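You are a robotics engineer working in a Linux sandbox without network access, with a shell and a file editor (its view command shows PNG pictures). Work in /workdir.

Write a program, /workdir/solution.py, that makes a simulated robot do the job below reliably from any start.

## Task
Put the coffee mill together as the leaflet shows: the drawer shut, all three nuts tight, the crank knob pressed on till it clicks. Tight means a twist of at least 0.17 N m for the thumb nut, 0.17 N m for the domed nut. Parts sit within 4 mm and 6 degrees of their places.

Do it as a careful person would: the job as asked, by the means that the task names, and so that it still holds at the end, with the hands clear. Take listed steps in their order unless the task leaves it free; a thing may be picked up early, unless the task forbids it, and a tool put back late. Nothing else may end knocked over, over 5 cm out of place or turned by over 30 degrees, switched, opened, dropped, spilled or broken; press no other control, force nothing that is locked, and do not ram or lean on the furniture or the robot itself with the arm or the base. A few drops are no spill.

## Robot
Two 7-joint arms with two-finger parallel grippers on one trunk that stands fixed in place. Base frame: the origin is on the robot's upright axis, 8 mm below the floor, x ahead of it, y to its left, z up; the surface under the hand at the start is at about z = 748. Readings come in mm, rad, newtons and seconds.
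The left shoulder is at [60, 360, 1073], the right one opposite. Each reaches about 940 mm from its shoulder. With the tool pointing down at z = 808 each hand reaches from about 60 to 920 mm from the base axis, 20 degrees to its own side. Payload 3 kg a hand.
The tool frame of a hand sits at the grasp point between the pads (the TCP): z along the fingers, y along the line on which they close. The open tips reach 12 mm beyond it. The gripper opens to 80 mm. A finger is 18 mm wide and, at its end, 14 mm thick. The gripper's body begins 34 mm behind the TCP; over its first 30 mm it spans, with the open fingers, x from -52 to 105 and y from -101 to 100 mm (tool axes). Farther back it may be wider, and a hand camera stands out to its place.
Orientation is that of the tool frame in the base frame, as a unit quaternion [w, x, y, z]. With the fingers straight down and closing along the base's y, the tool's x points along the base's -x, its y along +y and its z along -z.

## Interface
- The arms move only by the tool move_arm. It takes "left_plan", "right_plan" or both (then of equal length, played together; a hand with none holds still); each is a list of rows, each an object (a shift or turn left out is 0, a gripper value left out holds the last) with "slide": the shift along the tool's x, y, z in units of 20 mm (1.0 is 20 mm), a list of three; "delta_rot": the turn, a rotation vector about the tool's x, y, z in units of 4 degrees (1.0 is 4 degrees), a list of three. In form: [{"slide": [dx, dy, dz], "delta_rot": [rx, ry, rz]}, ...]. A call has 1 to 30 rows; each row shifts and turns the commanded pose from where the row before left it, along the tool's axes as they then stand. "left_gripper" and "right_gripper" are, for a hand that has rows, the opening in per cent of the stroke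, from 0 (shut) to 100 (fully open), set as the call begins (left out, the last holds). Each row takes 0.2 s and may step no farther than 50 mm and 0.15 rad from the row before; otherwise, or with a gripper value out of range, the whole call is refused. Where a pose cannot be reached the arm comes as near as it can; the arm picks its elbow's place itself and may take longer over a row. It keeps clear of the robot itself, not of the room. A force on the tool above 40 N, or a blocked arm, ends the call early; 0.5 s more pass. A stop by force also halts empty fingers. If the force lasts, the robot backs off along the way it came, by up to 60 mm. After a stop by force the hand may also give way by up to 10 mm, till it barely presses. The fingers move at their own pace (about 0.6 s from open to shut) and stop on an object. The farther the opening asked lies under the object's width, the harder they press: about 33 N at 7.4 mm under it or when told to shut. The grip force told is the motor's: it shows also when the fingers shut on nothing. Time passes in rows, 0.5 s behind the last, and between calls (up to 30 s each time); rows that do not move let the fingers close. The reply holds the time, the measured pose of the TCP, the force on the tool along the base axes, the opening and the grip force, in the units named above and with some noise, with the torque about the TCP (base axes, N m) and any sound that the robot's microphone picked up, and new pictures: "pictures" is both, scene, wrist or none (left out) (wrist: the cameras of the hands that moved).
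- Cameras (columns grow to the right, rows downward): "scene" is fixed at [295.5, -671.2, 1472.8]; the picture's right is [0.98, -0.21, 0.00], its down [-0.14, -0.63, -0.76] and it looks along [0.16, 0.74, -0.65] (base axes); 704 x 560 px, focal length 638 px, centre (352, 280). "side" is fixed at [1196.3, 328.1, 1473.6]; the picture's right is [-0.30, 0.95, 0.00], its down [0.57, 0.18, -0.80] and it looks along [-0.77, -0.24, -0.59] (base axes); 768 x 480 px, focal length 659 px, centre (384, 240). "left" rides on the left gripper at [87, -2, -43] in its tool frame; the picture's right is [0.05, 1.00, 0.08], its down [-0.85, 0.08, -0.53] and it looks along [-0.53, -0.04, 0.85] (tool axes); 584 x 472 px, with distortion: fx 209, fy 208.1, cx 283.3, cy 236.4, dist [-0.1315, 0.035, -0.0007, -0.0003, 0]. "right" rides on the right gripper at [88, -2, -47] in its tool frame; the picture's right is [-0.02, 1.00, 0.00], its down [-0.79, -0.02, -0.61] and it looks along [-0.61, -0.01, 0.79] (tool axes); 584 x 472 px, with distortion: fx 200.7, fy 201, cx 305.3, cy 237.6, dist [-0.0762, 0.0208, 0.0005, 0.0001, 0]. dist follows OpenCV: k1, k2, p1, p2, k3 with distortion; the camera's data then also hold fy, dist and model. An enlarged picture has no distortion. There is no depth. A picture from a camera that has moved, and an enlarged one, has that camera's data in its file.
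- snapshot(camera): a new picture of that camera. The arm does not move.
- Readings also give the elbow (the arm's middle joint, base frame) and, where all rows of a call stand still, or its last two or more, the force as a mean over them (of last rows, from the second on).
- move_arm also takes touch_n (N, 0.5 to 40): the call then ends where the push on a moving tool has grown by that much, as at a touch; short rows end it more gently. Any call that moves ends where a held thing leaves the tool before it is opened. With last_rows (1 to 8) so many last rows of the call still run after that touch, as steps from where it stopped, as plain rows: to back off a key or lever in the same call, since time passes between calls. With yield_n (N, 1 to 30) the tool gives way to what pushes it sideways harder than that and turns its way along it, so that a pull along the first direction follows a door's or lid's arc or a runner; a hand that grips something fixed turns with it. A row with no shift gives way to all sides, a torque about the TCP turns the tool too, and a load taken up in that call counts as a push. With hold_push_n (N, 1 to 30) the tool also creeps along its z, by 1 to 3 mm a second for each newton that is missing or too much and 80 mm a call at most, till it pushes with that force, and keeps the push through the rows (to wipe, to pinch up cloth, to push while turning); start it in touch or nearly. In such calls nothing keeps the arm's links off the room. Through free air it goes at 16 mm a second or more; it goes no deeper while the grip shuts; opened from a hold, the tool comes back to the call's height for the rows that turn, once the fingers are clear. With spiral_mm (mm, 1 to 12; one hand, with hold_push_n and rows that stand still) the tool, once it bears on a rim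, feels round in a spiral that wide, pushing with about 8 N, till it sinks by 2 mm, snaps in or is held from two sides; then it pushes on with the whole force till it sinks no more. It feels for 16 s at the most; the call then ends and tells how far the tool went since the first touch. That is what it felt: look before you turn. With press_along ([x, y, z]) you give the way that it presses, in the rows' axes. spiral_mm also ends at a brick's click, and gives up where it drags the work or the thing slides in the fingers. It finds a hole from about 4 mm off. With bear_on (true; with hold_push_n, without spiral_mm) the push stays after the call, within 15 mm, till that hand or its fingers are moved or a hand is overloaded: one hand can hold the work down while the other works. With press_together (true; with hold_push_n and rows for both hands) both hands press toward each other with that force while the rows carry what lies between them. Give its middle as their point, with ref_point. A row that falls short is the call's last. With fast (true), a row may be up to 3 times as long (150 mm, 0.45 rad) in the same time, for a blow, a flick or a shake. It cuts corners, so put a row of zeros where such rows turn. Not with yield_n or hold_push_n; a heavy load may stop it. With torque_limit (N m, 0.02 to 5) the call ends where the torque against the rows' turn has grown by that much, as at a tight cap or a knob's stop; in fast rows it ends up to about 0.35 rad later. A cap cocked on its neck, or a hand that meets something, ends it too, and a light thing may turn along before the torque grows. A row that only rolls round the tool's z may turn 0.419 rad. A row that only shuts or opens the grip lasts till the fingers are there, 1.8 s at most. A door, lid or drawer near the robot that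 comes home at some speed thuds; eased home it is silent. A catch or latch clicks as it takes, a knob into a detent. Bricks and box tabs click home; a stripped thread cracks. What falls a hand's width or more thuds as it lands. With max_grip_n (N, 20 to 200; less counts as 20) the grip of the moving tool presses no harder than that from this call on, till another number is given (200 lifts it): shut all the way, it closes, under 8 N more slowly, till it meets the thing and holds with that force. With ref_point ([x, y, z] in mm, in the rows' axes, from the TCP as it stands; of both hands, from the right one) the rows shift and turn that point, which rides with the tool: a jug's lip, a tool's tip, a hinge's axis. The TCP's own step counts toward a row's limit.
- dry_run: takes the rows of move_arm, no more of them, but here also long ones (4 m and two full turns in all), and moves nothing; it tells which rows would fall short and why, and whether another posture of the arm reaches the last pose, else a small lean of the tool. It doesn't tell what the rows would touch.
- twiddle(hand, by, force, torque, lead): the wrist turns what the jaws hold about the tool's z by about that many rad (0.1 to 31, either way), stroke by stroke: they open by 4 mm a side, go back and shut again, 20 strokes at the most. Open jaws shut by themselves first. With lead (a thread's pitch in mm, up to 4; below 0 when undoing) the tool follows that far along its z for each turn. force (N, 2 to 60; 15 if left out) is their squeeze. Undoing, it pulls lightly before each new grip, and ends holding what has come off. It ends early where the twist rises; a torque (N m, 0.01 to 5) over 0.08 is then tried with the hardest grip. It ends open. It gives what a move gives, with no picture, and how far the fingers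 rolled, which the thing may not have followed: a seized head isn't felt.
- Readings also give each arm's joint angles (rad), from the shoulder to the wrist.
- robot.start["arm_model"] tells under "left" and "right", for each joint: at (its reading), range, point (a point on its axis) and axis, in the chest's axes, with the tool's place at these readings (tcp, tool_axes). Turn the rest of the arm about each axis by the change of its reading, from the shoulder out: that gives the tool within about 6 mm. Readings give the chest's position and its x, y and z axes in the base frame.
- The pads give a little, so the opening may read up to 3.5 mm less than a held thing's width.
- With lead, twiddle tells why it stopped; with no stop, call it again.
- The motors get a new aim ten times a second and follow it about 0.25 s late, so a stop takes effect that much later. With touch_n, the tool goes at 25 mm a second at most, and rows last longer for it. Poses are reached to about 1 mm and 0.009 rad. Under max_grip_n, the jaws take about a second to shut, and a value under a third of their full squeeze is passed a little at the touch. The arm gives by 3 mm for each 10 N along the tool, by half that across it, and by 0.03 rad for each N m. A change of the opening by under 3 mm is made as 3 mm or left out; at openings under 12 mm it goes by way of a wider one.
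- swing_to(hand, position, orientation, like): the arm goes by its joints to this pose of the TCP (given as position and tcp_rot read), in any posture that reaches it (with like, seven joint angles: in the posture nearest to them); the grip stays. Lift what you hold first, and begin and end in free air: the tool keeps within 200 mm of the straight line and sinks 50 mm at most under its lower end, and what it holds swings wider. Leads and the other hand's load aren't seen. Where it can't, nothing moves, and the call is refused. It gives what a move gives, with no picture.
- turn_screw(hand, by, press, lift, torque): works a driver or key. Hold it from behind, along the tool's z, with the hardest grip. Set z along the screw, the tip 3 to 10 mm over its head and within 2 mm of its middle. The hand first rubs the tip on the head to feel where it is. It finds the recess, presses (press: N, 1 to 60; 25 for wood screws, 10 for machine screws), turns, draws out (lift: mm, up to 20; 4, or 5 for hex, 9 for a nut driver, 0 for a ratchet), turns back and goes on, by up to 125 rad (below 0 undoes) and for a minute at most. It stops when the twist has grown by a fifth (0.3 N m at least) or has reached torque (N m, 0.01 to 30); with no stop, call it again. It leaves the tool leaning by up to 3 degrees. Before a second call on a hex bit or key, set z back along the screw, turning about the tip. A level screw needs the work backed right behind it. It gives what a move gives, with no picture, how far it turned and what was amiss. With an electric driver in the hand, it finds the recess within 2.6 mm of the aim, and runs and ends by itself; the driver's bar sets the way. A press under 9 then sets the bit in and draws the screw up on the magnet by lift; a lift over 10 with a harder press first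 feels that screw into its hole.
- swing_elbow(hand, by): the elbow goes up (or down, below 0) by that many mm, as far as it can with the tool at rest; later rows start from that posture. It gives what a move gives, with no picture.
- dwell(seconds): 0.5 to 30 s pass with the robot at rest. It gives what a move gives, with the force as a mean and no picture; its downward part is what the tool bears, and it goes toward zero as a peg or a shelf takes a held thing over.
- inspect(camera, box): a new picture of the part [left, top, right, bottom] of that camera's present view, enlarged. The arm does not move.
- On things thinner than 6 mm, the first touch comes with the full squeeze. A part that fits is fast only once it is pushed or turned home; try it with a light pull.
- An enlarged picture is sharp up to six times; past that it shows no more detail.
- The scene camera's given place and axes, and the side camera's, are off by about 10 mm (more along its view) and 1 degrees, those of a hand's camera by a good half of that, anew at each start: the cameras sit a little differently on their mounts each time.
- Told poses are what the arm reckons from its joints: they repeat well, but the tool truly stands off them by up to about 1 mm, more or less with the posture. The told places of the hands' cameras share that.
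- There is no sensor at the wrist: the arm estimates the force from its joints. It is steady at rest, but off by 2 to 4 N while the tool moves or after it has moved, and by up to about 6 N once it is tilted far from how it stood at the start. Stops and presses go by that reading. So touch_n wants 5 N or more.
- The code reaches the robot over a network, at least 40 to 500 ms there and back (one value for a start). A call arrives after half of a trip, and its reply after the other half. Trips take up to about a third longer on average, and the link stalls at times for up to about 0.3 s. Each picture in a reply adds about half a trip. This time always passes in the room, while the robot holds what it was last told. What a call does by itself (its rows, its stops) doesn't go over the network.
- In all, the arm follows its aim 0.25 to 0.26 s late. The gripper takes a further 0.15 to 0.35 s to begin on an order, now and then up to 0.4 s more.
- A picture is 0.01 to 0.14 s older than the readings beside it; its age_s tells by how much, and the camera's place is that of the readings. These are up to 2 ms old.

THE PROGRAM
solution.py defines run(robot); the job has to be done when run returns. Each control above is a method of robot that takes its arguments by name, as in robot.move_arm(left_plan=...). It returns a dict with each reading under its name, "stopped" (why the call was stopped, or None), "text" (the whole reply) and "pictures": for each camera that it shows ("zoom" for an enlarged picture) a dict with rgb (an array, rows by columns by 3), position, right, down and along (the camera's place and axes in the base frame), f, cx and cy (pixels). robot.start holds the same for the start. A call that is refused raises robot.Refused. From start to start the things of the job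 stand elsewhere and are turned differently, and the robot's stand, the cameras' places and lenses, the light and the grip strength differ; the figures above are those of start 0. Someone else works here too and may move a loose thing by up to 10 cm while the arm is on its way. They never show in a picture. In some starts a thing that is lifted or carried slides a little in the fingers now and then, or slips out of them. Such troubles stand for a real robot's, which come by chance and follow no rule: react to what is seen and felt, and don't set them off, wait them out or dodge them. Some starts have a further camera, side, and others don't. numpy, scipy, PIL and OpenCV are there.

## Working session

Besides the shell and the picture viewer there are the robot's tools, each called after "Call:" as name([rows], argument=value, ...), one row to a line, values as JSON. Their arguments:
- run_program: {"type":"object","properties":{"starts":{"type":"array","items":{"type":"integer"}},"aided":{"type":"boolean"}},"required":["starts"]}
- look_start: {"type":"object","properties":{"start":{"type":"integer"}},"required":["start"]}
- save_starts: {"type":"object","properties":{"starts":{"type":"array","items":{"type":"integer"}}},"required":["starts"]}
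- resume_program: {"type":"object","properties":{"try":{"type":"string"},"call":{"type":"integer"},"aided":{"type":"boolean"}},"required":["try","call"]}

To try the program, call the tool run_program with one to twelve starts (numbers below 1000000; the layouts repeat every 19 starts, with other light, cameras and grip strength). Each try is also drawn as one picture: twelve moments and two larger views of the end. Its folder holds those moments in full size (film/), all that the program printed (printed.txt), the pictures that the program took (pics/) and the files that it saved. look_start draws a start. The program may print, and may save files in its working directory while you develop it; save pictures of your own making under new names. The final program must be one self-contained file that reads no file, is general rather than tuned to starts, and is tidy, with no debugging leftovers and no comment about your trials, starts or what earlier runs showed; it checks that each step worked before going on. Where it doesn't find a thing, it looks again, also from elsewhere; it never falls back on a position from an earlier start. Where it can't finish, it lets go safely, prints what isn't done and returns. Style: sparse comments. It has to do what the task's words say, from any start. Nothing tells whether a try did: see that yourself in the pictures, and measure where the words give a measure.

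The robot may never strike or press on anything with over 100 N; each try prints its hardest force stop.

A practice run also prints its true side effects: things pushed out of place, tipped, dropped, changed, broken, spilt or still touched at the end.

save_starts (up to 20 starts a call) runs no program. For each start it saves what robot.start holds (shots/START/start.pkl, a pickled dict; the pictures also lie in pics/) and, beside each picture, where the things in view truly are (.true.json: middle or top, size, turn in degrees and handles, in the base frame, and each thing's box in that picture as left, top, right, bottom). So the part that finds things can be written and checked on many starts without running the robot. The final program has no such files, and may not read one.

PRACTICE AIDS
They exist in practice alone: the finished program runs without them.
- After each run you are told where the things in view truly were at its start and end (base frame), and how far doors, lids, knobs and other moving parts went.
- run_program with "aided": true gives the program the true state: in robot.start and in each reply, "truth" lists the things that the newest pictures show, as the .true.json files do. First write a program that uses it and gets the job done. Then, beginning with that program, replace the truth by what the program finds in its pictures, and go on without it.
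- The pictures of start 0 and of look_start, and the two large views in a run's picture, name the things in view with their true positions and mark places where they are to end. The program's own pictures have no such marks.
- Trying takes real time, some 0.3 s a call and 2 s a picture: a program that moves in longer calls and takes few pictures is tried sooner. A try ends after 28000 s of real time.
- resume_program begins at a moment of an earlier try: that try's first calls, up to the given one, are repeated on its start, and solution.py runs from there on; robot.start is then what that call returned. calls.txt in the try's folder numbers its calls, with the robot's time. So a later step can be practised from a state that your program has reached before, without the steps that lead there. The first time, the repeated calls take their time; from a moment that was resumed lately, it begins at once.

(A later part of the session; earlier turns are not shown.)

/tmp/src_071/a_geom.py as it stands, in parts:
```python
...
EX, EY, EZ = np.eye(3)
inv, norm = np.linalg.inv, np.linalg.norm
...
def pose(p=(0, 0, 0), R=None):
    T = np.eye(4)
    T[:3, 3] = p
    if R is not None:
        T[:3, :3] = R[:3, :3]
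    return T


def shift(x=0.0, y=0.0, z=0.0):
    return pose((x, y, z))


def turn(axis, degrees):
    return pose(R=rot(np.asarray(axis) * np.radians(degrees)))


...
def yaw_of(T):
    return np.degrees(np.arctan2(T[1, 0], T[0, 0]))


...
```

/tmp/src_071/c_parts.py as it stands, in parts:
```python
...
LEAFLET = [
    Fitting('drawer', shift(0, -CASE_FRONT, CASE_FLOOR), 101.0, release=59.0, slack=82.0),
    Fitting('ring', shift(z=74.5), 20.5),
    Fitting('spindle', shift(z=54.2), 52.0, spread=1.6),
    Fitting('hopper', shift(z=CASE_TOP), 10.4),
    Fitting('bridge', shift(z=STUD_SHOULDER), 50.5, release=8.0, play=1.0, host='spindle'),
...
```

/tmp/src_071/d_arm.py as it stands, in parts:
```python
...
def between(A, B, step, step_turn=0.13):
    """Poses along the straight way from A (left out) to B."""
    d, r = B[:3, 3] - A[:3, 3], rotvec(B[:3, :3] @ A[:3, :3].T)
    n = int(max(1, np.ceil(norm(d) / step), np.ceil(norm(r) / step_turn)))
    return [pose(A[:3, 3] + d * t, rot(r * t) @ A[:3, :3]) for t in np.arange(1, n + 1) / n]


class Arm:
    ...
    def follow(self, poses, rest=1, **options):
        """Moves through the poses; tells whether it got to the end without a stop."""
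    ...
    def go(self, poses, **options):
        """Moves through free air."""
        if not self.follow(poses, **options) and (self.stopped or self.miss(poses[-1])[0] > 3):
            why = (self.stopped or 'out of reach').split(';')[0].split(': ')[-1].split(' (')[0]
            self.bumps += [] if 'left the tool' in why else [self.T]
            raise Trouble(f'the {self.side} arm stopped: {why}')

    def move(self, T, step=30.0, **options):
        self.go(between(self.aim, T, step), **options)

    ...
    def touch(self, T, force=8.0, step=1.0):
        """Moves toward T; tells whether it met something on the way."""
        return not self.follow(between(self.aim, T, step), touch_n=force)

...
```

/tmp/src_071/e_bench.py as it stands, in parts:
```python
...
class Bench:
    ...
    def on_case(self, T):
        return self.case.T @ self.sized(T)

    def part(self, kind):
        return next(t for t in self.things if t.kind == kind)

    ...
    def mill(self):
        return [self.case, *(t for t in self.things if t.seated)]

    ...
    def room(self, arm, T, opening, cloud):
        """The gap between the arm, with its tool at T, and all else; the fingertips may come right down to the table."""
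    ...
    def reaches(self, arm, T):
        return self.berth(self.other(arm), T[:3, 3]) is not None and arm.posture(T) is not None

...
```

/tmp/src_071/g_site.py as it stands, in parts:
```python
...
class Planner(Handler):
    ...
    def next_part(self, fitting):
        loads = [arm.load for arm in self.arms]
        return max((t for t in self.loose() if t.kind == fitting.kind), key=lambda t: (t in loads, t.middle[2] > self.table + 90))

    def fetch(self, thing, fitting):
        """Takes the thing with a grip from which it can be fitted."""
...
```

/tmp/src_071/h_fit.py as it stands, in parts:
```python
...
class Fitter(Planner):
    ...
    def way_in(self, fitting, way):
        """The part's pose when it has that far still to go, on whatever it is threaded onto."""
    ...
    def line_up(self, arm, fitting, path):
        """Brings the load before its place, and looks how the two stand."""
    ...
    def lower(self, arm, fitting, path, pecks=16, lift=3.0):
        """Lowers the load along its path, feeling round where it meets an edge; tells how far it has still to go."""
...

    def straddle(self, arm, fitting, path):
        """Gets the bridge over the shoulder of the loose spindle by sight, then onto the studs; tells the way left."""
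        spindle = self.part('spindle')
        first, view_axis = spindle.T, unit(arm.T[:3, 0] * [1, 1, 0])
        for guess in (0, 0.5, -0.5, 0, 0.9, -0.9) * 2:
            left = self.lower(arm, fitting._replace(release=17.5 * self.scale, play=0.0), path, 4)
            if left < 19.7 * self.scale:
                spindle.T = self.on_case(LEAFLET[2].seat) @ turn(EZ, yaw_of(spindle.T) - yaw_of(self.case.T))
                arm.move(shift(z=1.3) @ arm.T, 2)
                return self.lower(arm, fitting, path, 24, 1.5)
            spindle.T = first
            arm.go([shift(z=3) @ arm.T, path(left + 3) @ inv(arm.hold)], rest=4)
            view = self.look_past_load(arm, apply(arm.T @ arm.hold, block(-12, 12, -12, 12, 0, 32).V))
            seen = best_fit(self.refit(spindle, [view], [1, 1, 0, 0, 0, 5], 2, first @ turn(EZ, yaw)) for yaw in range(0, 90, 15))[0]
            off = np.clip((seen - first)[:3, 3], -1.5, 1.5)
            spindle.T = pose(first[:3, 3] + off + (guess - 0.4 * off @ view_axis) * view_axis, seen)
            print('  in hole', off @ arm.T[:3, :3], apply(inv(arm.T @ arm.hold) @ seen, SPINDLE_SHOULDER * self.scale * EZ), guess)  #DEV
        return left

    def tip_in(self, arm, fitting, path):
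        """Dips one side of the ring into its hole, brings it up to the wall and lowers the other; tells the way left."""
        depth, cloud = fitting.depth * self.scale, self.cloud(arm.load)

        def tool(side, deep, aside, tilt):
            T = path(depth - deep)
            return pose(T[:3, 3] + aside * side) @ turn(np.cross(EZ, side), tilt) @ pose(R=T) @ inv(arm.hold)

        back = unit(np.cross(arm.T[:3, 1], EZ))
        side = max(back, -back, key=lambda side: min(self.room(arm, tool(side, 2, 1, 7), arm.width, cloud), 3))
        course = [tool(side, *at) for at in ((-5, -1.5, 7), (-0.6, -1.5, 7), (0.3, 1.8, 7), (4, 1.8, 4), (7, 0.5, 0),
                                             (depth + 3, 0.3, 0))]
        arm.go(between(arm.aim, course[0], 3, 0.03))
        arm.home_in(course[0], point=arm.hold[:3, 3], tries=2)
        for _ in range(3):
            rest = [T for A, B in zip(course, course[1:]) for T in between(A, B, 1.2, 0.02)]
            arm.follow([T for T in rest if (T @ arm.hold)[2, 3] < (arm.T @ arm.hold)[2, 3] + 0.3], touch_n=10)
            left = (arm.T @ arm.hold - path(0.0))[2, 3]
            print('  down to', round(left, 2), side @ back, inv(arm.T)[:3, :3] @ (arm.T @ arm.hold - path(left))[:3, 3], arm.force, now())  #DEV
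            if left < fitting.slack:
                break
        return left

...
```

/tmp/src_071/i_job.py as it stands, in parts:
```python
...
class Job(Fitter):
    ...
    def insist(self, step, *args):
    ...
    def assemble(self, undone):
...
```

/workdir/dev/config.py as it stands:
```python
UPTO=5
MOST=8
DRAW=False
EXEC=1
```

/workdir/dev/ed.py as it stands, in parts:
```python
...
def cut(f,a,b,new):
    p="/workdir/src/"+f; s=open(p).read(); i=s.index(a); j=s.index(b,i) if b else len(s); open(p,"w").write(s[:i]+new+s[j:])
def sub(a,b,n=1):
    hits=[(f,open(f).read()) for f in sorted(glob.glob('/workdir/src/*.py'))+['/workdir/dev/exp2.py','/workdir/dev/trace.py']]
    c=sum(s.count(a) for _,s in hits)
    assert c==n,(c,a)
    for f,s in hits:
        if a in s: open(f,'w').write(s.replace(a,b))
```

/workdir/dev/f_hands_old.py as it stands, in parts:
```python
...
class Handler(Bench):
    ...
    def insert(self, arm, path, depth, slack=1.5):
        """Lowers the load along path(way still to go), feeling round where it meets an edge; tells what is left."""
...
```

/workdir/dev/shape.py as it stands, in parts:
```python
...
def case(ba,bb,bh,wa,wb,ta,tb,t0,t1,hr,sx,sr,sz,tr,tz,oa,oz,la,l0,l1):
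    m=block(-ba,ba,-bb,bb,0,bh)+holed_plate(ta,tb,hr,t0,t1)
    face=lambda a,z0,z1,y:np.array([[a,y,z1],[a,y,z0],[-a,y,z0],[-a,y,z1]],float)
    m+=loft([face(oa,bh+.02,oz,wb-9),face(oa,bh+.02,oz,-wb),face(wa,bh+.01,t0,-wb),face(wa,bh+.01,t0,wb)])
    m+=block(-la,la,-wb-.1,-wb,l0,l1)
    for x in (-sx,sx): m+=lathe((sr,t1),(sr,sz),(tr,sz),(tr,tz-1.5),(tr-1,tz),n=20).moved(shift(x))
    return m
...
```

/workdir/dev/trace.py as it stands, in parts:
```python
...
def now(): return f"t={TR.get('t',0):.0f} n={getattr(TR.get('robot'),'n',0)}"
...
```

```bash
cd /workdir && cat > /tmp/e.py <<'EOF'
import sys; sys.path.insert(0,'/workdir/dev')
from ed import *
cut('h_fit.py','    def straddle(','    def tip_in(','''    def straddle(self, arm, fitting, path):
        """Rocks the bridge over the shoulder of the loose spindle, then lowers it onto the studs; tells the way left."""
        spindle, cloud = self.part('spindle'), self.cloud(arm.load, *self.mill())
        above, past, on_studs = np.array([27, 19.7, 17]) * self.scale

        def tool(way, nudge=0.0, roll=0.0):
            return path(way) @ shift(nudge) @ turn(EX, roll) @ inv(arm.hold)

        def left():
            return (arm.T @ arm.hold - path(0.0))[2, 3]

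        def widest(*rolls):
            return next((roll for roll in rolls if self.reaches(arm, tool(past, 0, roll))
                         and self.room(arm, tool(past, 0, roll), arm.width, cloud) > 3), 0)

        def sinks(nudge):
            arm.touch(tool(on_studs, nudge), 6)
            print('  sinks', nudge, round(left() / self.scale, 1), arm.force)  #DEV
            return left() < past

        def sinks_rocked(nudge):
            edge = left()
            for roll in [widest(10, 7, 4), widest(-10, -7, -4)] * 2 + [0]:
                if roll == 0 or left() > edge - 1.7:
                    arm.follow(between(arm.aim, tool(edge - 2, nudge, roll), 2, 0.035), touch_n=16)
                    print('   rock', roll, round(edge - left(), 1), round(norm(arm.force)), arm.stopped)  #DEV
            return sinks(nudge)

        if self.lower(arm, fitting._replace(release=above, play=0.0), path) < above + 3:
            spindle.T = self.on_case(LEAFLET[2].seat) @ turn(EZ, yaw_of(spindle.T) - yaw_of(self.case.T))
            for nudge in (0, 0.5, -0.5) * 3:
                arm.move(tool(above, nudge), 2)
                if sinks(nudge) or sinks_rocked(nudge):
                    arm.move(shift(z=1.3) @ arm.T, 2)
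                    return self.lower(arm, fitting, path, 24, 1.5)
        return left()

''')
EOF
python3 /tmp/e.py && cat > dev/steps.py <<'EOF'
B.insist(B.make_room)
B.assemble(LEAFLET[:4])
fitting=LEAFLET[4]; thing=B.next_part(fitting)
def trial(k):
    hold=B.fetch(thing,fitting)
    arm, way_round = hold.arm, pose(R=inv(B.on_case(fitting.seat)) @ hold.T)
    path=lambda way: B.way_in(fitting, way) @ way_round
    B.line_up(arm,fitting,path); t0=now()
    left=B.straddle(arm,fitting,path)
    print('TRIAL',k,'left',round(left,1),t0,now())
    arm.go([path(way) @ inv(arm.hold) for way in np.arange(left + 3, fitting.depth*B.scale + 16, 3)])
for k in range(4): B.insist(trial,k)
B.assemble(LEAFLET[4:5])
print('DONE',now())
EOF
printf 'UPTO=5\nMOST=12\nDRAW=False\nEXEC=1\n' > dev/config.py; dev/mk.sh; grep -n "SPINDLE_SHOULDER" src/*.py
```

```text
2758 lines
src/c_parts.py:7:SPINDLE_SHOULDER = 110.6
src/c_parts.py:48:        'spindle': lathe((2.4, 0), (2.4, 7.3), (15.3, 7.3), (15.3, 13.5), (6.5, 41.3), (4.73, 41.3), (4.73, SPINDLE_SHOULDER), n=24)
src/c_parts.py:49:        + block(-3.15, 3.15, -3.15, 3.15, SPINDLE_SHOULDER, 128.6) + lathe((2.83, 128.6), (2.83, 138.5), (1.85, 140), n=20),
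```

Call:
run_program(starts=[180,184,174,177,178,182,175,179])

```text
start 180: the program ran to its end; ended at 646 s after 375 calls; force stops 0; side effects: none; picture: runs/073_start180/film.png
truly, at the start (base frame, mm): 
truly, at the end (base frame, mm): mill case middle [641.0, -17.0, 833.0], turned -130.0 degrees; grounds drawer middle [624.0, -2.0, 785.0], turned -130.0 degrees; burr ring middle [641.0, -17.0, 842.0], turned 170.0 degrees; burr spindle middle [641.0, -17.0, 876.0], turned 141.0 degrees; bean hopper middle [641.0, -17.0, 871.0], turned -64.0 degrees; bridge bar middle [641.0, -17.0, 900.0], turned 50.0 degrees; half lid middle [474.0, -270.0, 762.0], turned -126.0 degrees; half lid middle [561.0, -383.0, 762.0], turned -170.0 degrees; spacer sleeve middle [479.0, -5.0, 757.0], turned 134.0 degrees; setting ring middle [431.0, -144.0, 754.0], turned -133.0 degrees; crank arm middle [358.0, -362.0, 763.0], turned 5.0 degrees; thumb nut middle [328.0, 55.0, 756.0], turned -32.0 degrees; thumb nut middle [393.0, -96.0, 756.0], turned 70.0 degrees; domed nut middle [742.0, -240.0, 759.0], turned 66.0 degrees; crank knob middle [493.0, -446.0, 764.0], turned 109.0 degrees; leaflet middle [902.0, 25.0, 892.0], turned -98.0 degrees

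start 184: the program ran to its end; ended at 647 s after 399 calls; force stops 0; side effects: none; picture: runs/073_start184/film.png
truly, at the start (base frame, mm): 
truly, at the end (base frame, mm): mill case middle [713.0, 346.0, 823.0], turned -177.0 degrees; grounds drawer middle [712.0, 367.0, 777.0], turned -177.0 degrees; burr ring middle [713.0, 346.0, 832.0], turned 34.0 degrees; burr spindle middle [712.0, 346.0, 865.0], turned 103.0 degrees; bean hopper middle [713.0, 346.0, 860.0], turned 15.0 degrees; bridge bar middle [712.0, 346.0, 888.0], turned 2.0 degrees; half lid middle [566.0, -191.0, 754.0], turned -2.0 degrees; half lid middle [784.0, -36.0, 754.0], turned 159.0 degrees; spacer sleeve middle [513.0, 214.0, 749.0], turned -106.0 degrees; setting ring middle [531.0, 436.0, 746.0], turned -157.0 degrees; crank arm middle [506.0, -50.0, 755.0], turned -23.0 degrees; thumb nut middle [637.0, 232.0, 749.0], turned -69.0 degrees; thumb nut middle [453.0, -149.0, 749.0], turned -169.0 degrees; domed nut middle [427.0, 92.0, 752.0], turned -38.0 degrees; crank knob middle [477.0, 149.0, 756.0], turned -102.0 degrees; leaflet middle [920.0, 439.0, 883.0], turned -83.0 degrees

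start 174: the program ran to its end; ended at 774 s after 412 calls; force stops 0; side effects: none; picture: runs/073_start174/film.png
truly, at the start (base frame, mm): mill case middle [460.0, 325.0, 813.0], turned -102.0 degrees; grounds drawer middle [272.0, 669.0, 756.0], turned 169.0 degrees; burr ring middle [613.0, 344.0, 749.0], turned -152.0 degrees; burr spindle middle [615.0, 576.0, 802.0], turned 170.0 degrees; bean hopper middle [345.0, 489.0, 756.0], turned 49.0 degrees; bridge bar middle [607.0, 143.0, 750.0], turned -83.0 degrees; half lid middle [423.0, -77.0, 745.0], turned 4.0 degrees; half lid middle [552.0, -156.0, 745.0], turned -99.0 degrees; spacer sleeve middle [733.0, 41.0, 739.0], turned -136.0 degrees; setting ring middle [486.0, 189.0, 737.0], turned 119.0 degrees; crank arm middle [327.0, 319.0, 745.0], turned 60.0 degrees; thumb nut middle [639.0, -32.0, 739.0], turned -95.0 degrees; thumb nut middle [678.0, 218.0, 739.0], turned 165.0 degrees; domed nut middle [357.0, 69.0, 742.0], turned 177.0 degrees; crank knob middle [550.0, 0.0, 747.0], turned -4.0 degrees; parts rest middle [581.0, 140.0, 739.0], turned -83.0 degrees
truly, at the end (base frame, mm): mill case middle [482.0, 365.0, 813.0], turned -54.0 degrees; grounds drawer middle [465.0, 353.0, 767.0], turned -54.0 degrees; burr ring middle [483.0, 365.0, 823.0], turned 82.0 degrees; burr spindle middle [482.0, 366.0, 856.0], turned 127.0 degrees; bean hopper middle [483.0, 365.0, 851.0], turned 6.0 degrees; bridge bar middle [482.0, 366.0, 879.0], turned -54.0 degrees; half lid middle [423.0, -77.0, 745.0], turned 4.0 degrees; half lid middle [552.0, -156.0, 745.0], turned -99.0 degrees; spacer sleeve middle [733.0, 41.0, 739.0], turned -136.0 degrees; setting ring middle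 [486.0, 189.0, 737.0], turned 119.0 degrees; crank arm middle [431.0, 112.0, 745.0], turned 0.0 degrees; thumb nut middle [639.0, -32.0, 739.0], turned -95.0 degrees; thumb nut middle [678.0, 218.0, 739.0], turned 165.0 degrees; domed nut middle [357.0, 69.0, 742.0], turned 177.0 degrees; crank knob middle [550.0, 0.0, 747.0], turned -4.0 degrees; spindle holder middle [559.0, 531.0, 744.0], turned -48.0 degrees

start 177: the program ran to its end; ended at 745 s after 405 calls; force stops 0; side effects: none; picture: runs/073_start177/film.png
truly, at the start (base frame, mm): mill case middle [712.0, 102.0, 817.0], turned 135.0 degrees; grounds drawer middle [402.0, 289.0, 757.0], turned -70.0 degrees; burr ring middle [465.0, 106.0, 750.0], turned -66.0 degrees; burr spindle middle [562.0, 164.0, 806.0], turned 44.0 degrees; bean hopper middle [439.0, 489.0, 757.0], turned 162.0 degrees; bridge bar middle [604.0, -101.0, 751.0], turned -62.0 degrees; half lid middle [453.0, -297.0, 745.0], turned -71.0 degrees; half lid middle [659.0, -322.0, 745.0], turned -120.0 degrees; spacer sleeve middle [730.0, -106.0, 740.0], turned 41.0 degrees; setting ring middle [516.0, 46.0, 737.0], turned 119.0 degrees; crank arm middle [504.0, 7.0, 751.0], turned -109.0 degrees; thumb nut middle [844.0, -130.0, 740.0], turned 33.0 degrees; thumb nut middle [532.0, 257.0, 740.0], turned 77.0 degrees; domed nut middle [825.0, -35.0, 743.0], turned 143.0 degrees; crank knob middle [403.0, -35.0, 747.0], turned 128.0 degrees; spindle holder middle [651.0, 266.0, 745.0], turned -77.0 degrees
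truly, at the end (base frame, mm): mill case middle [649.0, 85.0, 817.0], turned 30.0 degrees; grounds drawer middle [660.0, 65.0, 769.0], turned 30.0 degrees; burr ring middle [649.0, 84.0, 827.0], turned -140.0 degrees; burr spindle middle [649.0, 85.0, 862.0], turned 30.0 degrees; bean hopper middle [649.0, 85.0, 857.0], turned 147.0 degrees; bridge bar middle [650.0, 85.0, 886.0], turned -149.0 degrees; half lid middle [453.0, -297.0, 745.0], turned -71.0 degrees; half lid middle [659.0, -322.0, 745.0], turned -120.0 degrees; spacer sleeve middle [726.0, -174.0, 740.0], turned 42.0 degrees; setting ring middle [516.0, 46.0, 737.0], turned 119.0 degrees; crank arm middle [504.0, 7.0, 751.0], turned -109.0 degrees; thumb nut middle [844.0, -130.0, 740.0], turned 33.0 degrees; thumb nut middle [532.0, 257.0, 740.0], turned 77.0 degrees; domed nut middle [825.0, -35.0, 743.0], turned 143.0 degrees; crank knob middle [403.0, -35.0, 747.0], turned 128.0 degrees; spindle holder middle [651.0, 266.0, 745.0], turned -77.0 degrees

start 178: the program ran to its end; ended at 615 s after 376 calls; force stops 0; side effects: none; picture: runs/073_start178/film.png
truly, at the start (base frame, mm): mill case middle [615.0, 68.0, 816.0], turned 161.0 degrees; grounds drawer middle [403.0, 169.0, 759.0], turned 65.0 degrees; burr ring middle [730.0, 357.0, 752.0], turned -26.0 degrees; burr spindle middle [648.0, 384.0, 805.0], turned 67.0 degrees; bean hopper middle [366.0, 326.0, 759.0], turned -172.0 degrees; bridge bar middle [645.0, -126.0, 753.0], turned -94.0 degrees; half lid middle [615.0, -312.0, 748.0], turned -156.0 degrees; half lid middle [526.0, -354.0, 748.0], turned -109.0 degrees; spacer sleeve middle [341.0, -16.0, 742.0], turned 109.0 degrees; setting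 ring middle [437.0, -51.0, 740.0], turned -75.0 degrees; crank arm middle [354.0, -338.0, 748.0], turned 123.0 degrees; thumb nut middle [714.0, -188.0, 742.0], turned 5.0 degrees; thumb nut middle [381.0, -327.0, 742.0], turned 94.0 degrees; domed nut middle [526.0, 133.0, 745.0], turned 178.0 degrees; crank knob middle [443.0, -225.0, 750.0], turned -95.0 degrees; spindle holder middle [564.0, 234.0, 747.0], turned -126.0 degrees
truly, at the end (base frame, mm): mill case middle [677.0, 67.0, 816.0], turned -81.0 degrees; grounds drawer middle [656.0, 63.0, 770.0], turned -81.0 degrees; burr ring middle [677.0, 67.0, 826.0], turned -36.0 degrees; burr spindle middle [677.0, 67.0, 859.0], turned 9.0 degrees; bean hopper middle [677.0, 67.0, 854.0], turned 152.0 degrees; bridge bar middle [678.0, 68.0, 882.0], turned -82.0 degrees; half lid middle [615.0, -312.0, 748.0], turned -156.0 degrees; half lid middle [526.0, -354.0, 748.0], turned -109.0 degrees; spacer sleeve middle [341.0, -16.0, 742.0], turned 109.0 degrees; setting ring middle [437.0, -51.0, 740.0], turned -75.0 degrees; crank arm middle [354.0, -338.0, 748.0], turned 123.0 degrees; thumb nut middle [714.0, -188.0, 742.0], turned 5.0 degrees; thumb nut middle [381.0, -327.0, 742.0], turned 94.0 degrees; domed nut middle [526.0, 133.0, 745.0], turned 178.0 degrees; crank knob middle [443.0, -225.0, 750.0], turned -95.0 degrees; leaflet middle [864.0, -4.0, 863.0], turned -97.0 degrees

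start 182: the program ran to its end; ended at 695 s after 365 calls; force stops 0; side effects: none; picture: runs/073_start182/film.png
truly, at the start (base frame, mm): mill case middle [608.0, 129.0, 822.0], turned -65.0 degrees; grounds drawer middle [617.0, 444.0, 762.0], turned -167.0 degrees; burr ring middle [779.0, 169.0, 755.0], turned 173.0 degrees; burr spindle middle [803.0, 331.0, 811.0], turned -14.0 degrees; bean hopper middle [580.0, 277.0, 762.0], turned 74.0 degrees; bridge bar middle [664.0, -121.0, 755.0], turned 63.0 degrees; half lid middle [451.0, -315.0, 750.0], turned 177.0 degrees; half lid middle [730.0, -341.0, 750.0], turned -19.0 degrees; spacer sleeve middle [553.0, -106.0, 745.0], turned -16.0 degrees; setting ring middle [772.0, -113.0, 742.0], turned -87.0 degrees; crank arm middle [780.0, 12.0, 751.0], turned -4.0 degrees; thumb nut middle [750.0, 72.0, 745.0], turned 150.0 degrees; thumb nut middle [525.0, -47.0, 745.0], turned 87.0 degrees; domed nut middle [526.0, -206.0, 747.0], turned -96.0 degrees; crank knob middle [471.0, -77.0, 752.0], turned -126.0 degrees; parts rest middle [660.0, -114.0, 744.0], turned -91.0 degrees
truly, at the end (base frame, mm): mill case middle [610.0, 130.0, 822.0], turned -65.0 degrees; grounds drawer middle [590.0, 122.0, 774.0], turned -65.0 degrees; burr ring middle [610.0, 130.0, 832.0], turned -160.0 degrees; burr spindle middle [610.0, 130.0, 867.0], turned -66.0 degrees; bean hopper middle [610.0, 129.0, 862.0], turned 68.0 degrees; bridge bar middle [610.0, 130.0, 891.0], turned 115.0 degrees; half lid middle [451.0, -315.0, 750.0], turned 177.0 degrees; half lid middle [730.0, -341.0, 750.0], turned -19.0 degrees; spacer sleeve middle [553.0, -106.0, 745.0], turned -16.0 degrees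; setting ring middle [772.0, -113.0, 742.0], turned -87.0 degrees; crank arm middle [780.0, 12.0, 751.0], turned -4.0 degrees; thumb nut middle [697.0, 316.0, 745.0], turned 117.0 degrees; thumb nut middle [525.0, -47.0, 745.0], turned 87.0 degrees; domed nut middle [526.0, -206.0, 747.0], turned -96.0 degrees; crank knob middle [471.0, -77.0, 752.0], turned -126.0 degrees; spindle holder middle [809.0, 242.0, 750.0], turned -124.0 degrees

start 175: the program ran to its end; ended at 765 s after 367 calls; force stops 0; side effects: none; picture: runs/073_start175/film.png
truly, at the start (base frame, mm): mill case middle [639.0, 319.0, 833.0], turned 3.0 degrees; grounds drawer middle [431.0, 212.0, 773.0], turned -33.0 degrees; burr ring middle [585.0, 566.0, 766.0], turned 1.0 degrees; burr spindle middle [595.0, 179.0, 822.0], turned -92.0 degrees; bean hopper middle [397.0, 615.0, 774.0], turned -15.0 degrees; bridge bar middle [661.0, 88.0, 767.0], turned -71.0 degrees; half lid middle [584.0, -120.0, 761.0], turned 4.0 degrees; half lid middle [424.0, -195.0, 761.0], turned 142.0 degrees; spacer sleeve middle [478.0, 350.0, 756.0], turned 138.0 degrees; setting ring middle [749.0, 91.0, 753.0], turned -89.0 degrees; crank arm middle [523.0, 82.0, 762.0], turned 155.0 degrees; thumb nut middle [346.0, 179.0, 756.0], turned -133.0 degrees; thumb nut middle [445.0, 64.0, 756.0], turned 39.0 degrees; domed nut middle [321.0, 341.0, 759.0], turned 61.0 degrees; crank knob middle [526.0, -6.0, 764.0], turned 50.0 degrees; spindle holder middle [541.0, 479.0, 761.0], turned -99.0 degrees
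truly, at the end (base frame, mm): mill case middle [640.0, 319.0, 833.0], turned -87.0 degrees; grounds drawer middle [618.0, 319.0, 785.0], turned -87.0 degrees; burr ring middle [641.0, 319.0, 843.0], turned -12.0 degrees; burr spindle middle [641.0, 319.0, 878.0], turned -86.0 degrees; bean hopper middle [641.0, 319.0, 873.0], turned -39.0 degrees; bridge bar middle [640.0, 319.0, 902.0], turned -87.0 degrees; half lid middle [584.0, -120.0, 761.0], turned 4.0 degrees; half lid middle [424.0, -195.0, 761.0], turned 142.0 degrees; spacer sleeve middle [443.0, 497.0, 756.0], turned 135.0 degrees; setting ring middle [749.0, 91.0, 753.0], turned -89.0 degrees; crank arm middle [523.0, 82.0, 762.0], turned 155.0 degrees; thumb nut middle [346.0, 179.0, 756.0], turned -133.0 degrees; thumb nut middle [445.0, 64.0, 756.0], turned 39.0 degrees; domed nut middle [321.0, 341.0, 759.0], turned 61.0 degrees; crank knob middle [526.0, -6.0, 764.0], turned 50.0 degrees; leaflet middle [867.0, 321.0, 881.0], turned -87.0 degrees

start 179: the program ran to its end; ended at 1733 s after 977 calls; force stops 0; side effects: none; picture: runs/073_start179/film.png
truly, at the start (base frame, mm): mill case middle [712.0, 65.0, 814.0], turned 97.0 degrees; grounds drawer middle [416.0, 50.0, 756.0], turned 7.0 degrees; burr ring middle [609.0, 284.0, 748.0], turned 140.0 degrees; burr spindle middle [388.0, 272.0, 803.0], turned 132.0 degrees; bean hopper middle [497.0, 243.0, 756.0], turned 43.0 degrees; bridge bar middle [728.0, -148.0, 750.0], turned -73.0 degrees; half lid middle [705.0, -371.0, 744.0], turned -11.0 degrees; half lid middle [892.0, -157.0, 744.0], turned -33.0 degrees; spacer sleeve middle [597.0, -222.0, 739.0], turned 23.0 degrees; setting ring middle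 [834.0, -345.0, 736.0], turned -91.0 degrees; crank arm middle [562.0, -394.0, 745.0], turned -155.0 degrees; thumb nut middle [590.0, -138.0, 739.0], turned 133.0 degrees; thumb nut middle [631.0, -42.0, 739.0], turned 71.0 degrees; domed nut middle [500.0, -347.0, 742.0], turned -131.0 degrees; crank knob middle [474.0, -195.0, 746.0], turned 175.0 degrees; spindle holder middle [646.0, 207.0, 744.0], turned -76.0 degrees
truly, at the end (base frame, mm): mill case middle [537.0, -123.0, 814.0], turned -30.0 degrees; grounds drawer middle [525.0, -143.0, 767.0], turned -30.0 degrees; burr ring middle [537.0, -122.0, 824.0], turned 90.0 degrees; burr spindle middle [537.0, -123.0, 858.0], turned 60.0 degrees; bean hopper middle [538.0, -122.0, 852.0], turned 11.0 degrees; bridge bar middle [730.0, -147.0, 750.0], turned -72.0 degrees; half lid middle [705.0, -371.0, 744.0], turned -11.0 degrees; half lid middle [757.0, -294.0, 744.0], turned -90.0 degrees; spacer sleeve middle [708.0, 305.0, 739.0], turned 157.0 degrees; setting ring middle [834.0, -345.0, 736.0], turned -91.0 degrees; crank arm middle [562.0, -394.0, 745.0], turned -155.0 degrees; thumb nut middle [468.0, 149.0, 739.0], turned 82.0 degrees; thumb nut middle [648.0, -284.0, 739.0], turned 24.0 degrees; domed nut middle [500.0, -347.0, 742.0], turned -131.0 degrees; crank knob middle [404.0, 59.0, 746.0], turned -124.0 degrees
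```

```bash
cd /workdir && for d in runs/073_*; do echo "== $d"; grep -h "TRIAL\|TROUBLE\|trying\|FAILED\|DONE" $d/log.txt | cut -c1-170; echo "sinks: $(grep -h '  sinks' $d/log.txt | awk '{printf "%s:%s ", $2, $3}')"; done
```

```text
== runs/073_start174
the case is not yet where it was to go; trying again
!! TROUBLE t=206 n=115 make_room>move_in>slide_case 
TRIAL 0 left 4.4 t=577 n=302 t=614 n=319
TRIAL 1 left 5.0 t=624 n=327 t=652 n=341
TRIAL 2 left 4.2 t=662 n=349 t=688 n=362
TRIAL 3 left 4.9 t=698 n=370 t=729 n=385
DONE t=773 n=412
sinks: 0:21.4 0:16.7 0:21.8 0:17.3 0:21.7 0:17.2 0:21.4 0:16.8 0:21.8 0:17.5 
== runs/073_start175
TRIAL 0 left 4.5 t=572 n=274 t=604 n=287
TRIAL 1 left 4.7 t=615 n=295 t=639 n=304
TRIAL 2 left 4.7 t=650 n=312 t=674 n=321
TRIAL 3 left 3.9 t=686 n=329 t=716 n=341
DONE t=763 n=367
sinks: 0:21.0 0:17.1 0:16.8 0:17.2 0:21.1 0:17.1 0:20.8 0:17.2 
== runs/073_start177
the sleeve is not where it was; trying again
!! TROUBLE t=147 n=84 make_room>move_in>put_aside>carry>take 
the case is not yet where it was to go; trying again
!! TROUBLE t=226 n=123 make_room>move_in>slide_case 
TRIAL 0 left 4.3 t=564 n=305 t=592 n=319
TRIAL 1 left 5.3 t=602 n=327 t=637 n=342
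TRIAL 2 left 5.2 t=647 n=350 t=676 n=363
TRIAL 3 left 4.6 t=686 n=371 t=708 n=381
DONE t=745 n=405
sinks: 0:21.6 0:16.8 0:20.8 0:18.3 0:21.6 0:17.2 0:17.1 0:16.8 
== runs/073_start178
the left arm stopped: the held thing left the tool; trying again
!! TROUBLE t=297 n=172 fit_part>mount>put_on>line_up>travel>fly>cross>go 
TRIAL 0 left 3.8 t=463 n=283 t=489 n=297
TRIAL 1 left 5.9 t=498 n=305 t=522 n=317
TRIAL 2 left 3.8 t=531 n=325 t=550 n=334
TRIAL 3 left 4.5 t=559 n=342 t=584 n=355
DONE t=615 n=376
sinks: 0:21.9 0:17.2 0:21.5 0:17.1 0:17.1 0:21.4 0:17.6 0:16.5 
== runs/073_start179
the case is not yet where it was to go; trying again
!! TROUBLE t=221 n=129 make_room>move_in>slide_case 
the right arm stopped: the held thing left the tool; trying again
!! TROUBLE t=531 n=302 trial>fetch>take>move>go 
the bridge is not where it was; trying again
!! TROUBLE t=599 n=333 trial>fetch>carry>take 
the bridge is nowhere to be seen; trying again
!! TROUBLE t=734 n=416 recover>find_again>find_anywhere 
found no way to get at the bridge; trying again
!! TROUBLE t=1179 n=642 trial>fetch>get_at 
found no way to get at the bridge; trying again
!! TROUBLE t=1412 n=773 trial>fetch>get_at 
the bridge is not where it was; trying again
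!! TROUBLE t=1482 n=819 trial>fetch>take 
the bridge is nowhere to be seen; trying again
!! TROUBLE t=1619 n=902 recover>find_again>find_anywhere 
the bridge is not where it was; trying again
!! TROUBLE t=1692 n=952 trial>fetch>take 
the right arm stopped: out of reach; trying again
!! TROUBLE t=1724 n=972 recover>find_again>find_in>single_out>look_closer>look_at>vantage>travel>fly>cross>go 
the right arm stopped: out of reach; trying again
!! TROUBLE t=1733 n=977 recover>find_again>vantage>travel>fly>cross>go 
FAILED t=1733 n=977 Traceback (most recent call last):
sinks: 
== runs/073_start180
the case is not yet where it was to go; trying again
!! TROUBLE t=173 n=101 make_room>move_in>slide_case 
TRIAL 0 left 5.0 t=489 n=280 t=515 n=294
TRIAL 1 left 5.4 t=524 n=302 t=548 n=314
TRIAL 2 left 4.3 t=558 n=322 t=583 n=335
TRIAL 3 left 4.3 t=592 n=343 t=614 n=354
DONE t=645 n=375
sinks: 0:21.7 0:16.7 0:21.8 0:16.5 0:21.5 0:17.5 0:16.9 0:16.7 
== runs/073_start182
TRIAL 0 left 5.3 t=534 n=277 t=556 n=286
TRIAL 1 left 3.6 t=566 n=294 t=587 n=303
TRIAL 2 left 6.0 t=598 n=311 t=623 n=323
TRIAL 3 left 4.5 t=633 n=331 t=657 n=342
DONE t=694 n=365
sinks: 0:16.9 0:16.9 0:16.7 0:16.7 0:16.9 
== runs/073_start184
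the left arm stopped: the held thing left the tool; trying again
!! TROUBLE t=331 n=202 fit_part>mount>put_on>line_up>travel>fly>cross>go 
TRIAL 0 left 5.3 t=492 n=306 t=511 n=315
TRIAL 1 left 5.4 t=520 n=323 t=547 n=337
TRIAL 2 left 4.5 t=556 n=345 t=576 n=355
TRIAL 3 left 4.1 t=586 n=363 t=608 n=373
DONE t=647 n=399
sinks: 0:17.3 0:22.0 0:16.3 0:16.7 0:21.5 0:17.2 0:21.6 0:17.2 
```

```bash
cd /workdir && awk '/take bridge/{f=1} f' runs/073_start179/log.txt | cut -c1-230 | head -120
```

```text
take bridge right 1.1 lean 0 open 14 t=517 n=293
  see bridge [ 728.13 -146.57  744.98] yaw 107.2 tilt 0.0 0.72 0.0
  see bridge [ 728.34 -147.12  745.  ] yaw 107.2 tilt 0.0 0.7 0.0
  width 21.1 21.0 26.0 z 13.9
   > 531.0 right stopped in row 6 (right hand): the held thing left the tool; the commanded pose is now the measured one
the right arm stopped: the held thing left the tool; trying again
!! TROUBLE t=531 n=302 trial>fetch>take>move>go 
== saved 302 (10, None) t=531 n=302
 find bridge [([699.0, 1.0], 0.4), ([704.0, -4.0], 0.39), ([689.0, 8.0], 0.34)]
  see bridge [691.91  14.57 745.11] yaw 60.2 tilt 0.0 0.43 0.0
  rehearsal: found no way to get at the bridge
  rehearsal: found no way to get at the bridge
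  rehearsal: found no way to get at the bridge
  rehearsal: found no way to get at the bridge
  rehearsal: found no way to get at the bridge
  rehearsal: found no way to get at the bridge
push case left [633.71  45.16 731.84] yaw -29.9 tilt 0.0 tool [672.07 110.47 829.17] yaw -119.9 tilt 28.6 [-54.8  -95.38   0.  ] t=547 n=315
  mill [ 0.03 -0.39 -0.04] yaw 0.1 tilt 0.0 0.66
carry bridge to [696.   112.   731.79] yaw -30.0 tilt 0.0
take bridge left 6.3 lean 15 open 7 t=594 n=331
  see bridge [690.91  14.86 745.11] yaw -120.0 tilt 0.0 -0.1 0.0
the bridge is not where it was; trying again
!! TROUBLE t=599 n=333 trial>fetch>carry>take 
== saved 333 (10, None) t=599 n=333
 find bridge [([605.0, 6.0], 0.39), ([622.0, -4.0], 0.34), ([616.0, 4.0], 0.34)]
  see bridge [607.67   5.7  745.22] yaw 150.2 tilt 0.0 0.38 0.0
  see bridge [578.57  23.22 742.33] yaw 150.2 tilt 90.0 0.38 0.0
 find bridge []
 find bridge [([424.0, -276.0], 0.31), ([441.0, -344.0], 0.29), ([437.0, -326.0], 0.29)]
  see bridge [ 419.46 -318.54  753.42] yaw 104.4 tilt 4.1 0.39 0.0
  see bridge [ 411.08 -331.64  779.13] yaw 103.9 tilt 13.1 0.41 0.0
 find bridge [([512.0, -12.0], 0.48), ([518.0, -15.0], 0.43)]
  see bridge [520.78 -16.7  742.31] yaw -119.7 tilt 90.0 0.35 0.0
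 find bridge [([520.0, -11.0], 0.42)]
  see bridge [518.71  -2.05 742.29] yaw 60.2 tilt 90.0 0.33 0.0
 find bridge [([512.0, -10.0], 0.46)]
  see bridge [520.25 -17.21 742.31] yaw -119.7 tilt 90.0 0.34 0.0
the bridge is nowhere to be seen; trying again
!! TROUBLE t=734 n=416 recover>find_again>find_anywhere 
== saved 416 (10, None) t=734 n=416
 find bridge [([616.0, 4.0], 0.35)]
  see bridge [614.36  14.85 755.64] yaw -29.8 tilt 90.0 0.41 0.0
  rehearsal: found no way to get at the bridge
  rehearsal: found no way to get at the bridge
  rehearsal: found no way to get at the bridge
  rehearsal: found no way to get at the bridge
  rehearsal: found no way to get at the bridge
  rehearsal: found no way to get at the bridge
  rehearsal: found no way to get at the bridge
  rehearsal: found no way to get at the bridge
carry knob to [417.92  46.83 742.14] yaw 120.0 tilt 78.9
take knob right 3.9 lean 20 open 14 t=749 n=429
  see knob [ 453.58 -193.63  742.15] yaw -4.6 tilt 78.9 0.66 0.0
  see knob [ 453.29 -193.72  742.16] yaw -5.0 tilt 78.9 0.62 0.0
  width 29.2 29.7 25.7 z -0.0
  bias [ 0.21 -0.01  0.3 ] yaw 0.0 tilt 0.8
  inhand [-0.32  0.01  0.47] yaw 0.0 tilt 0.1 0.61 29.2 vs grip [-0.94  0.15  0.46] yaw 0.1 tilt 0.2
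  set down [-0.3  -0.79 -0.5 ] yaw -0.1 tilt 0.4
carry lid to [ 724.39 -296.    731.77] yaw -90.0 tilt 0.0
take lid right 7.9 lean 26 open 14 t=822 n=452
  see lid [ 874.84 -182.46  731.35] yaw -33.4 tilt 0.0 0.61 0.0
  see lid [ 875.22 -182.42  731.4 ] yaw -33.4 tilt 0.0 0.67 0.0
  width 12.2 12.2 26.1 z -0.1
  inhand [-0.04  0.38 -0.01] yaw 0.0 tilt 0.1 0.7 12.2 vs grip [-0.46  0.43  0.06] yaw 0.1 tilt 0.4
  set down [-0.76 -0.08 -0.2 ] yaw 0.0 tilt 0.2
carry thumb nut to [468.   148.   731.77] yaw -75.0 tilt 0.0
take thumb nut left 3.7 lean 15 open 14 t=855 n=470
  see thumb nut [455.41 -92.56 731.77] yaw -12.4 tilt 0.0 0.68 -0.3
  see thumb nut [454.62 -92.31 732.67] yaw -10.9 tilt 0.2 0.63 -0.35
  width 22.6 22.3 26.0 z 0.9
  bias [0.02 0.03 0.02] yaw -0.3 tilt 0.2
  inhand [ 1.3  -0.4  -0.68] yaw -0.0 tilt 0.1 0.64 22.6 vs grip [-0.84 -0.08  0.76] yaw 0.0 tilt 0.2
  set down [-0.4   0.46  0.25] yaw 0.1 tilt 0.3
carry sleeve to [696.   112.   731.77] yaw -30.0 tilt 0.0
take sleeve left 5.8 lean 15 open 14 t=898 n=491
  swung right 1.0 [-0.32 -0.78 -0.2   2.57 -0.15  1.35 -0.43] [-0.7  -0.77  0.01  2.57  0.    1.34 -0.7 ] [ -62. -256. 1358.] [0.4  0.23] t=902 n=493
  see sleeve [ 597.41 -221.42  731.68] yaw -150.8 tilt 0.0 0.51 0.0
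  see sleeve [ 597.7  -221.53  731.66] yaw -151.8 tilt 0.0 0.58 0.0
  width 16.6 16.2 25.3 z -0.5
  bias [-1.26  0.02  0.9 ] yaw -0.5 tilt 1.4
  inhand [ 0.31  0.03 -0.37] yaw 0.3 tilt 0.3 0.53 16.6 vs grip [-0.44  0.27  0.57] yaw -0.3 tilt 0.3
  set down [-0.72 -0.   -0.25] yaw 0.4 tilt 0.4
push case left [581.11 -46.55 731.8 ] yaw -29.8 tilt 0.0 tool [619.39  18.81 829.17] yaw -119.8 tilt 28.6 [-54.69 -95.44   0.  ] t=942 n=513
  swung left 0.5 [-1.54 -0.68  2.04  1.42  0.61  1.4  -1.11] [-0.18  0.37  1.06  1.92 -0.33  0.59 -0.61] [ 223.   316.9 1353. ] [ 1.28 27.21] t=964 n=519
  swung left 1.0 [-0.18  0.37  1.06  1.92 -0.33  0.59 -0.61] [ 0.81  0.41  0.01  1.44 -0.01  1.28 -0.78] [ 199.9  212.9 1329.1] [0.74 0.16] t=967 n=520
  mill [-1.32  3.02 -0.08] yaw 0.0 tilt 0.0 0.61
push bridge left [614.36  14.85 755.64] yaw -29.8 tilt 90.0 tool [606.34   0.82 771.17] yaw -119.8 tilt 0.0 [25.63 44.79  3.44] t=967 n=527
  other knob [('[415.64  41.26 742.13] yaw 124.7 tilt 78.9', np.float64(0.65))]
  other domed nut [('[ 532.85 -410.41  748.35] yaw -49.1 tilt 139.0', np.float64(0.14))]
 find bridge []
 find bridge [([562.0, -76.0], 0.42)]
  see bridge [560.81 -77.88 742.37] yaw -29.9 tilt 90.0 0.43 0.0
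  rehearsal: found no way to get at the bridge
  rehearsal: found no way to get at the bridge
  rehearsal: found no way to get at the bridge
  rehearsal: found no way to get at the bridge
  rehearsal: found no way to get at the bridge
  rehearsal: found no way to get at the bridge
  rehearsal: found no way to get at the bridge
  rehearsal: found no way to get at the bridge
  rehearsal: found no way to get at the bridge
  rehearsal: found no way to get at the bridge
carry sleeve to [708.   304.   731.77] yaw -45.0 tilt 0.0
take sleeve left 1.0 lean 0 open 14 t=989 n=539
  see sleeve [695.04 112.44 731.77] yaw -59.3 tilt 0.0 0.59 0.0
  see sleeve [694.88 112.31 731.76] yaw -58.0 tilt 0.0 0.57 0.0
  width 15.5 16.2 26.0 z -0.0
  bias [ 0.17 -0.03  0.06] yaw -0.1 tilt 1.3
  inhand [-0.63  0.08 -1.17] yaw -0.0 tilt 3.3 0.45 15.5 vs grip [-0.87  0.46  0.83] yaw 0.0 tilt 3.2
  set down [0.16 0.43 0.81] yaw -0.2 tilt 0.2
push case right [ 529.71 -137.06  731.72] yaw -29.8 tilt 0.0 tool [ 492.73 -203.17  829.17] yaw 60.2 tilt 28.6 [114.21 199.64  -0.  ] t=1037 n=557
  swung left 1.0 [ 0.33 -0.34 -0.27  2.24 -0.08  1.22 -0.23] [-0.   -0.77  0.    2.57 -0.    1.34  0.  ] [-101.1  360.  1357. ] [0.93 0.32] t=1042 n=559
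  swung right 1.0 [ 0.5  -0.39 -0.27  2.33  0.06  1.04 -0.24] [ 0.   -0.77 -0.    2.57  0.    1.34  0.  ] [-101.1 -359.9 1356.8] [0.52 0.28] t=1071 n=566
  mill [-2.02  0.22  0.05] yaw 0.7 tilt 0.0 0.64
push bridge right [560.81 -77.88 742.37] yaw -29.9 tilt 90.0 tool [552.75 -91.89 757.91] yaw 60.1 tilt 0.0 [15.82 27.47  2.11] t=1075 n=574
 find bridge [([617.0, 2.0], 0.28)]
  see bridge [615.84   2.88 758.4 ] yaw 150.6 tilt 0.0 0.29 0.0
 find bridge []
  swung left 1.0 [ 0.17 -0.3   0.4   2.24  0.13  1.19  0.5 ] [-0.02 -0.62 -0.    2.53 -0.01  1.23 -0.02] [ -57.   357.9 1378. ] [1.84 0.32] t=1120 n=607
 find bridge []
```

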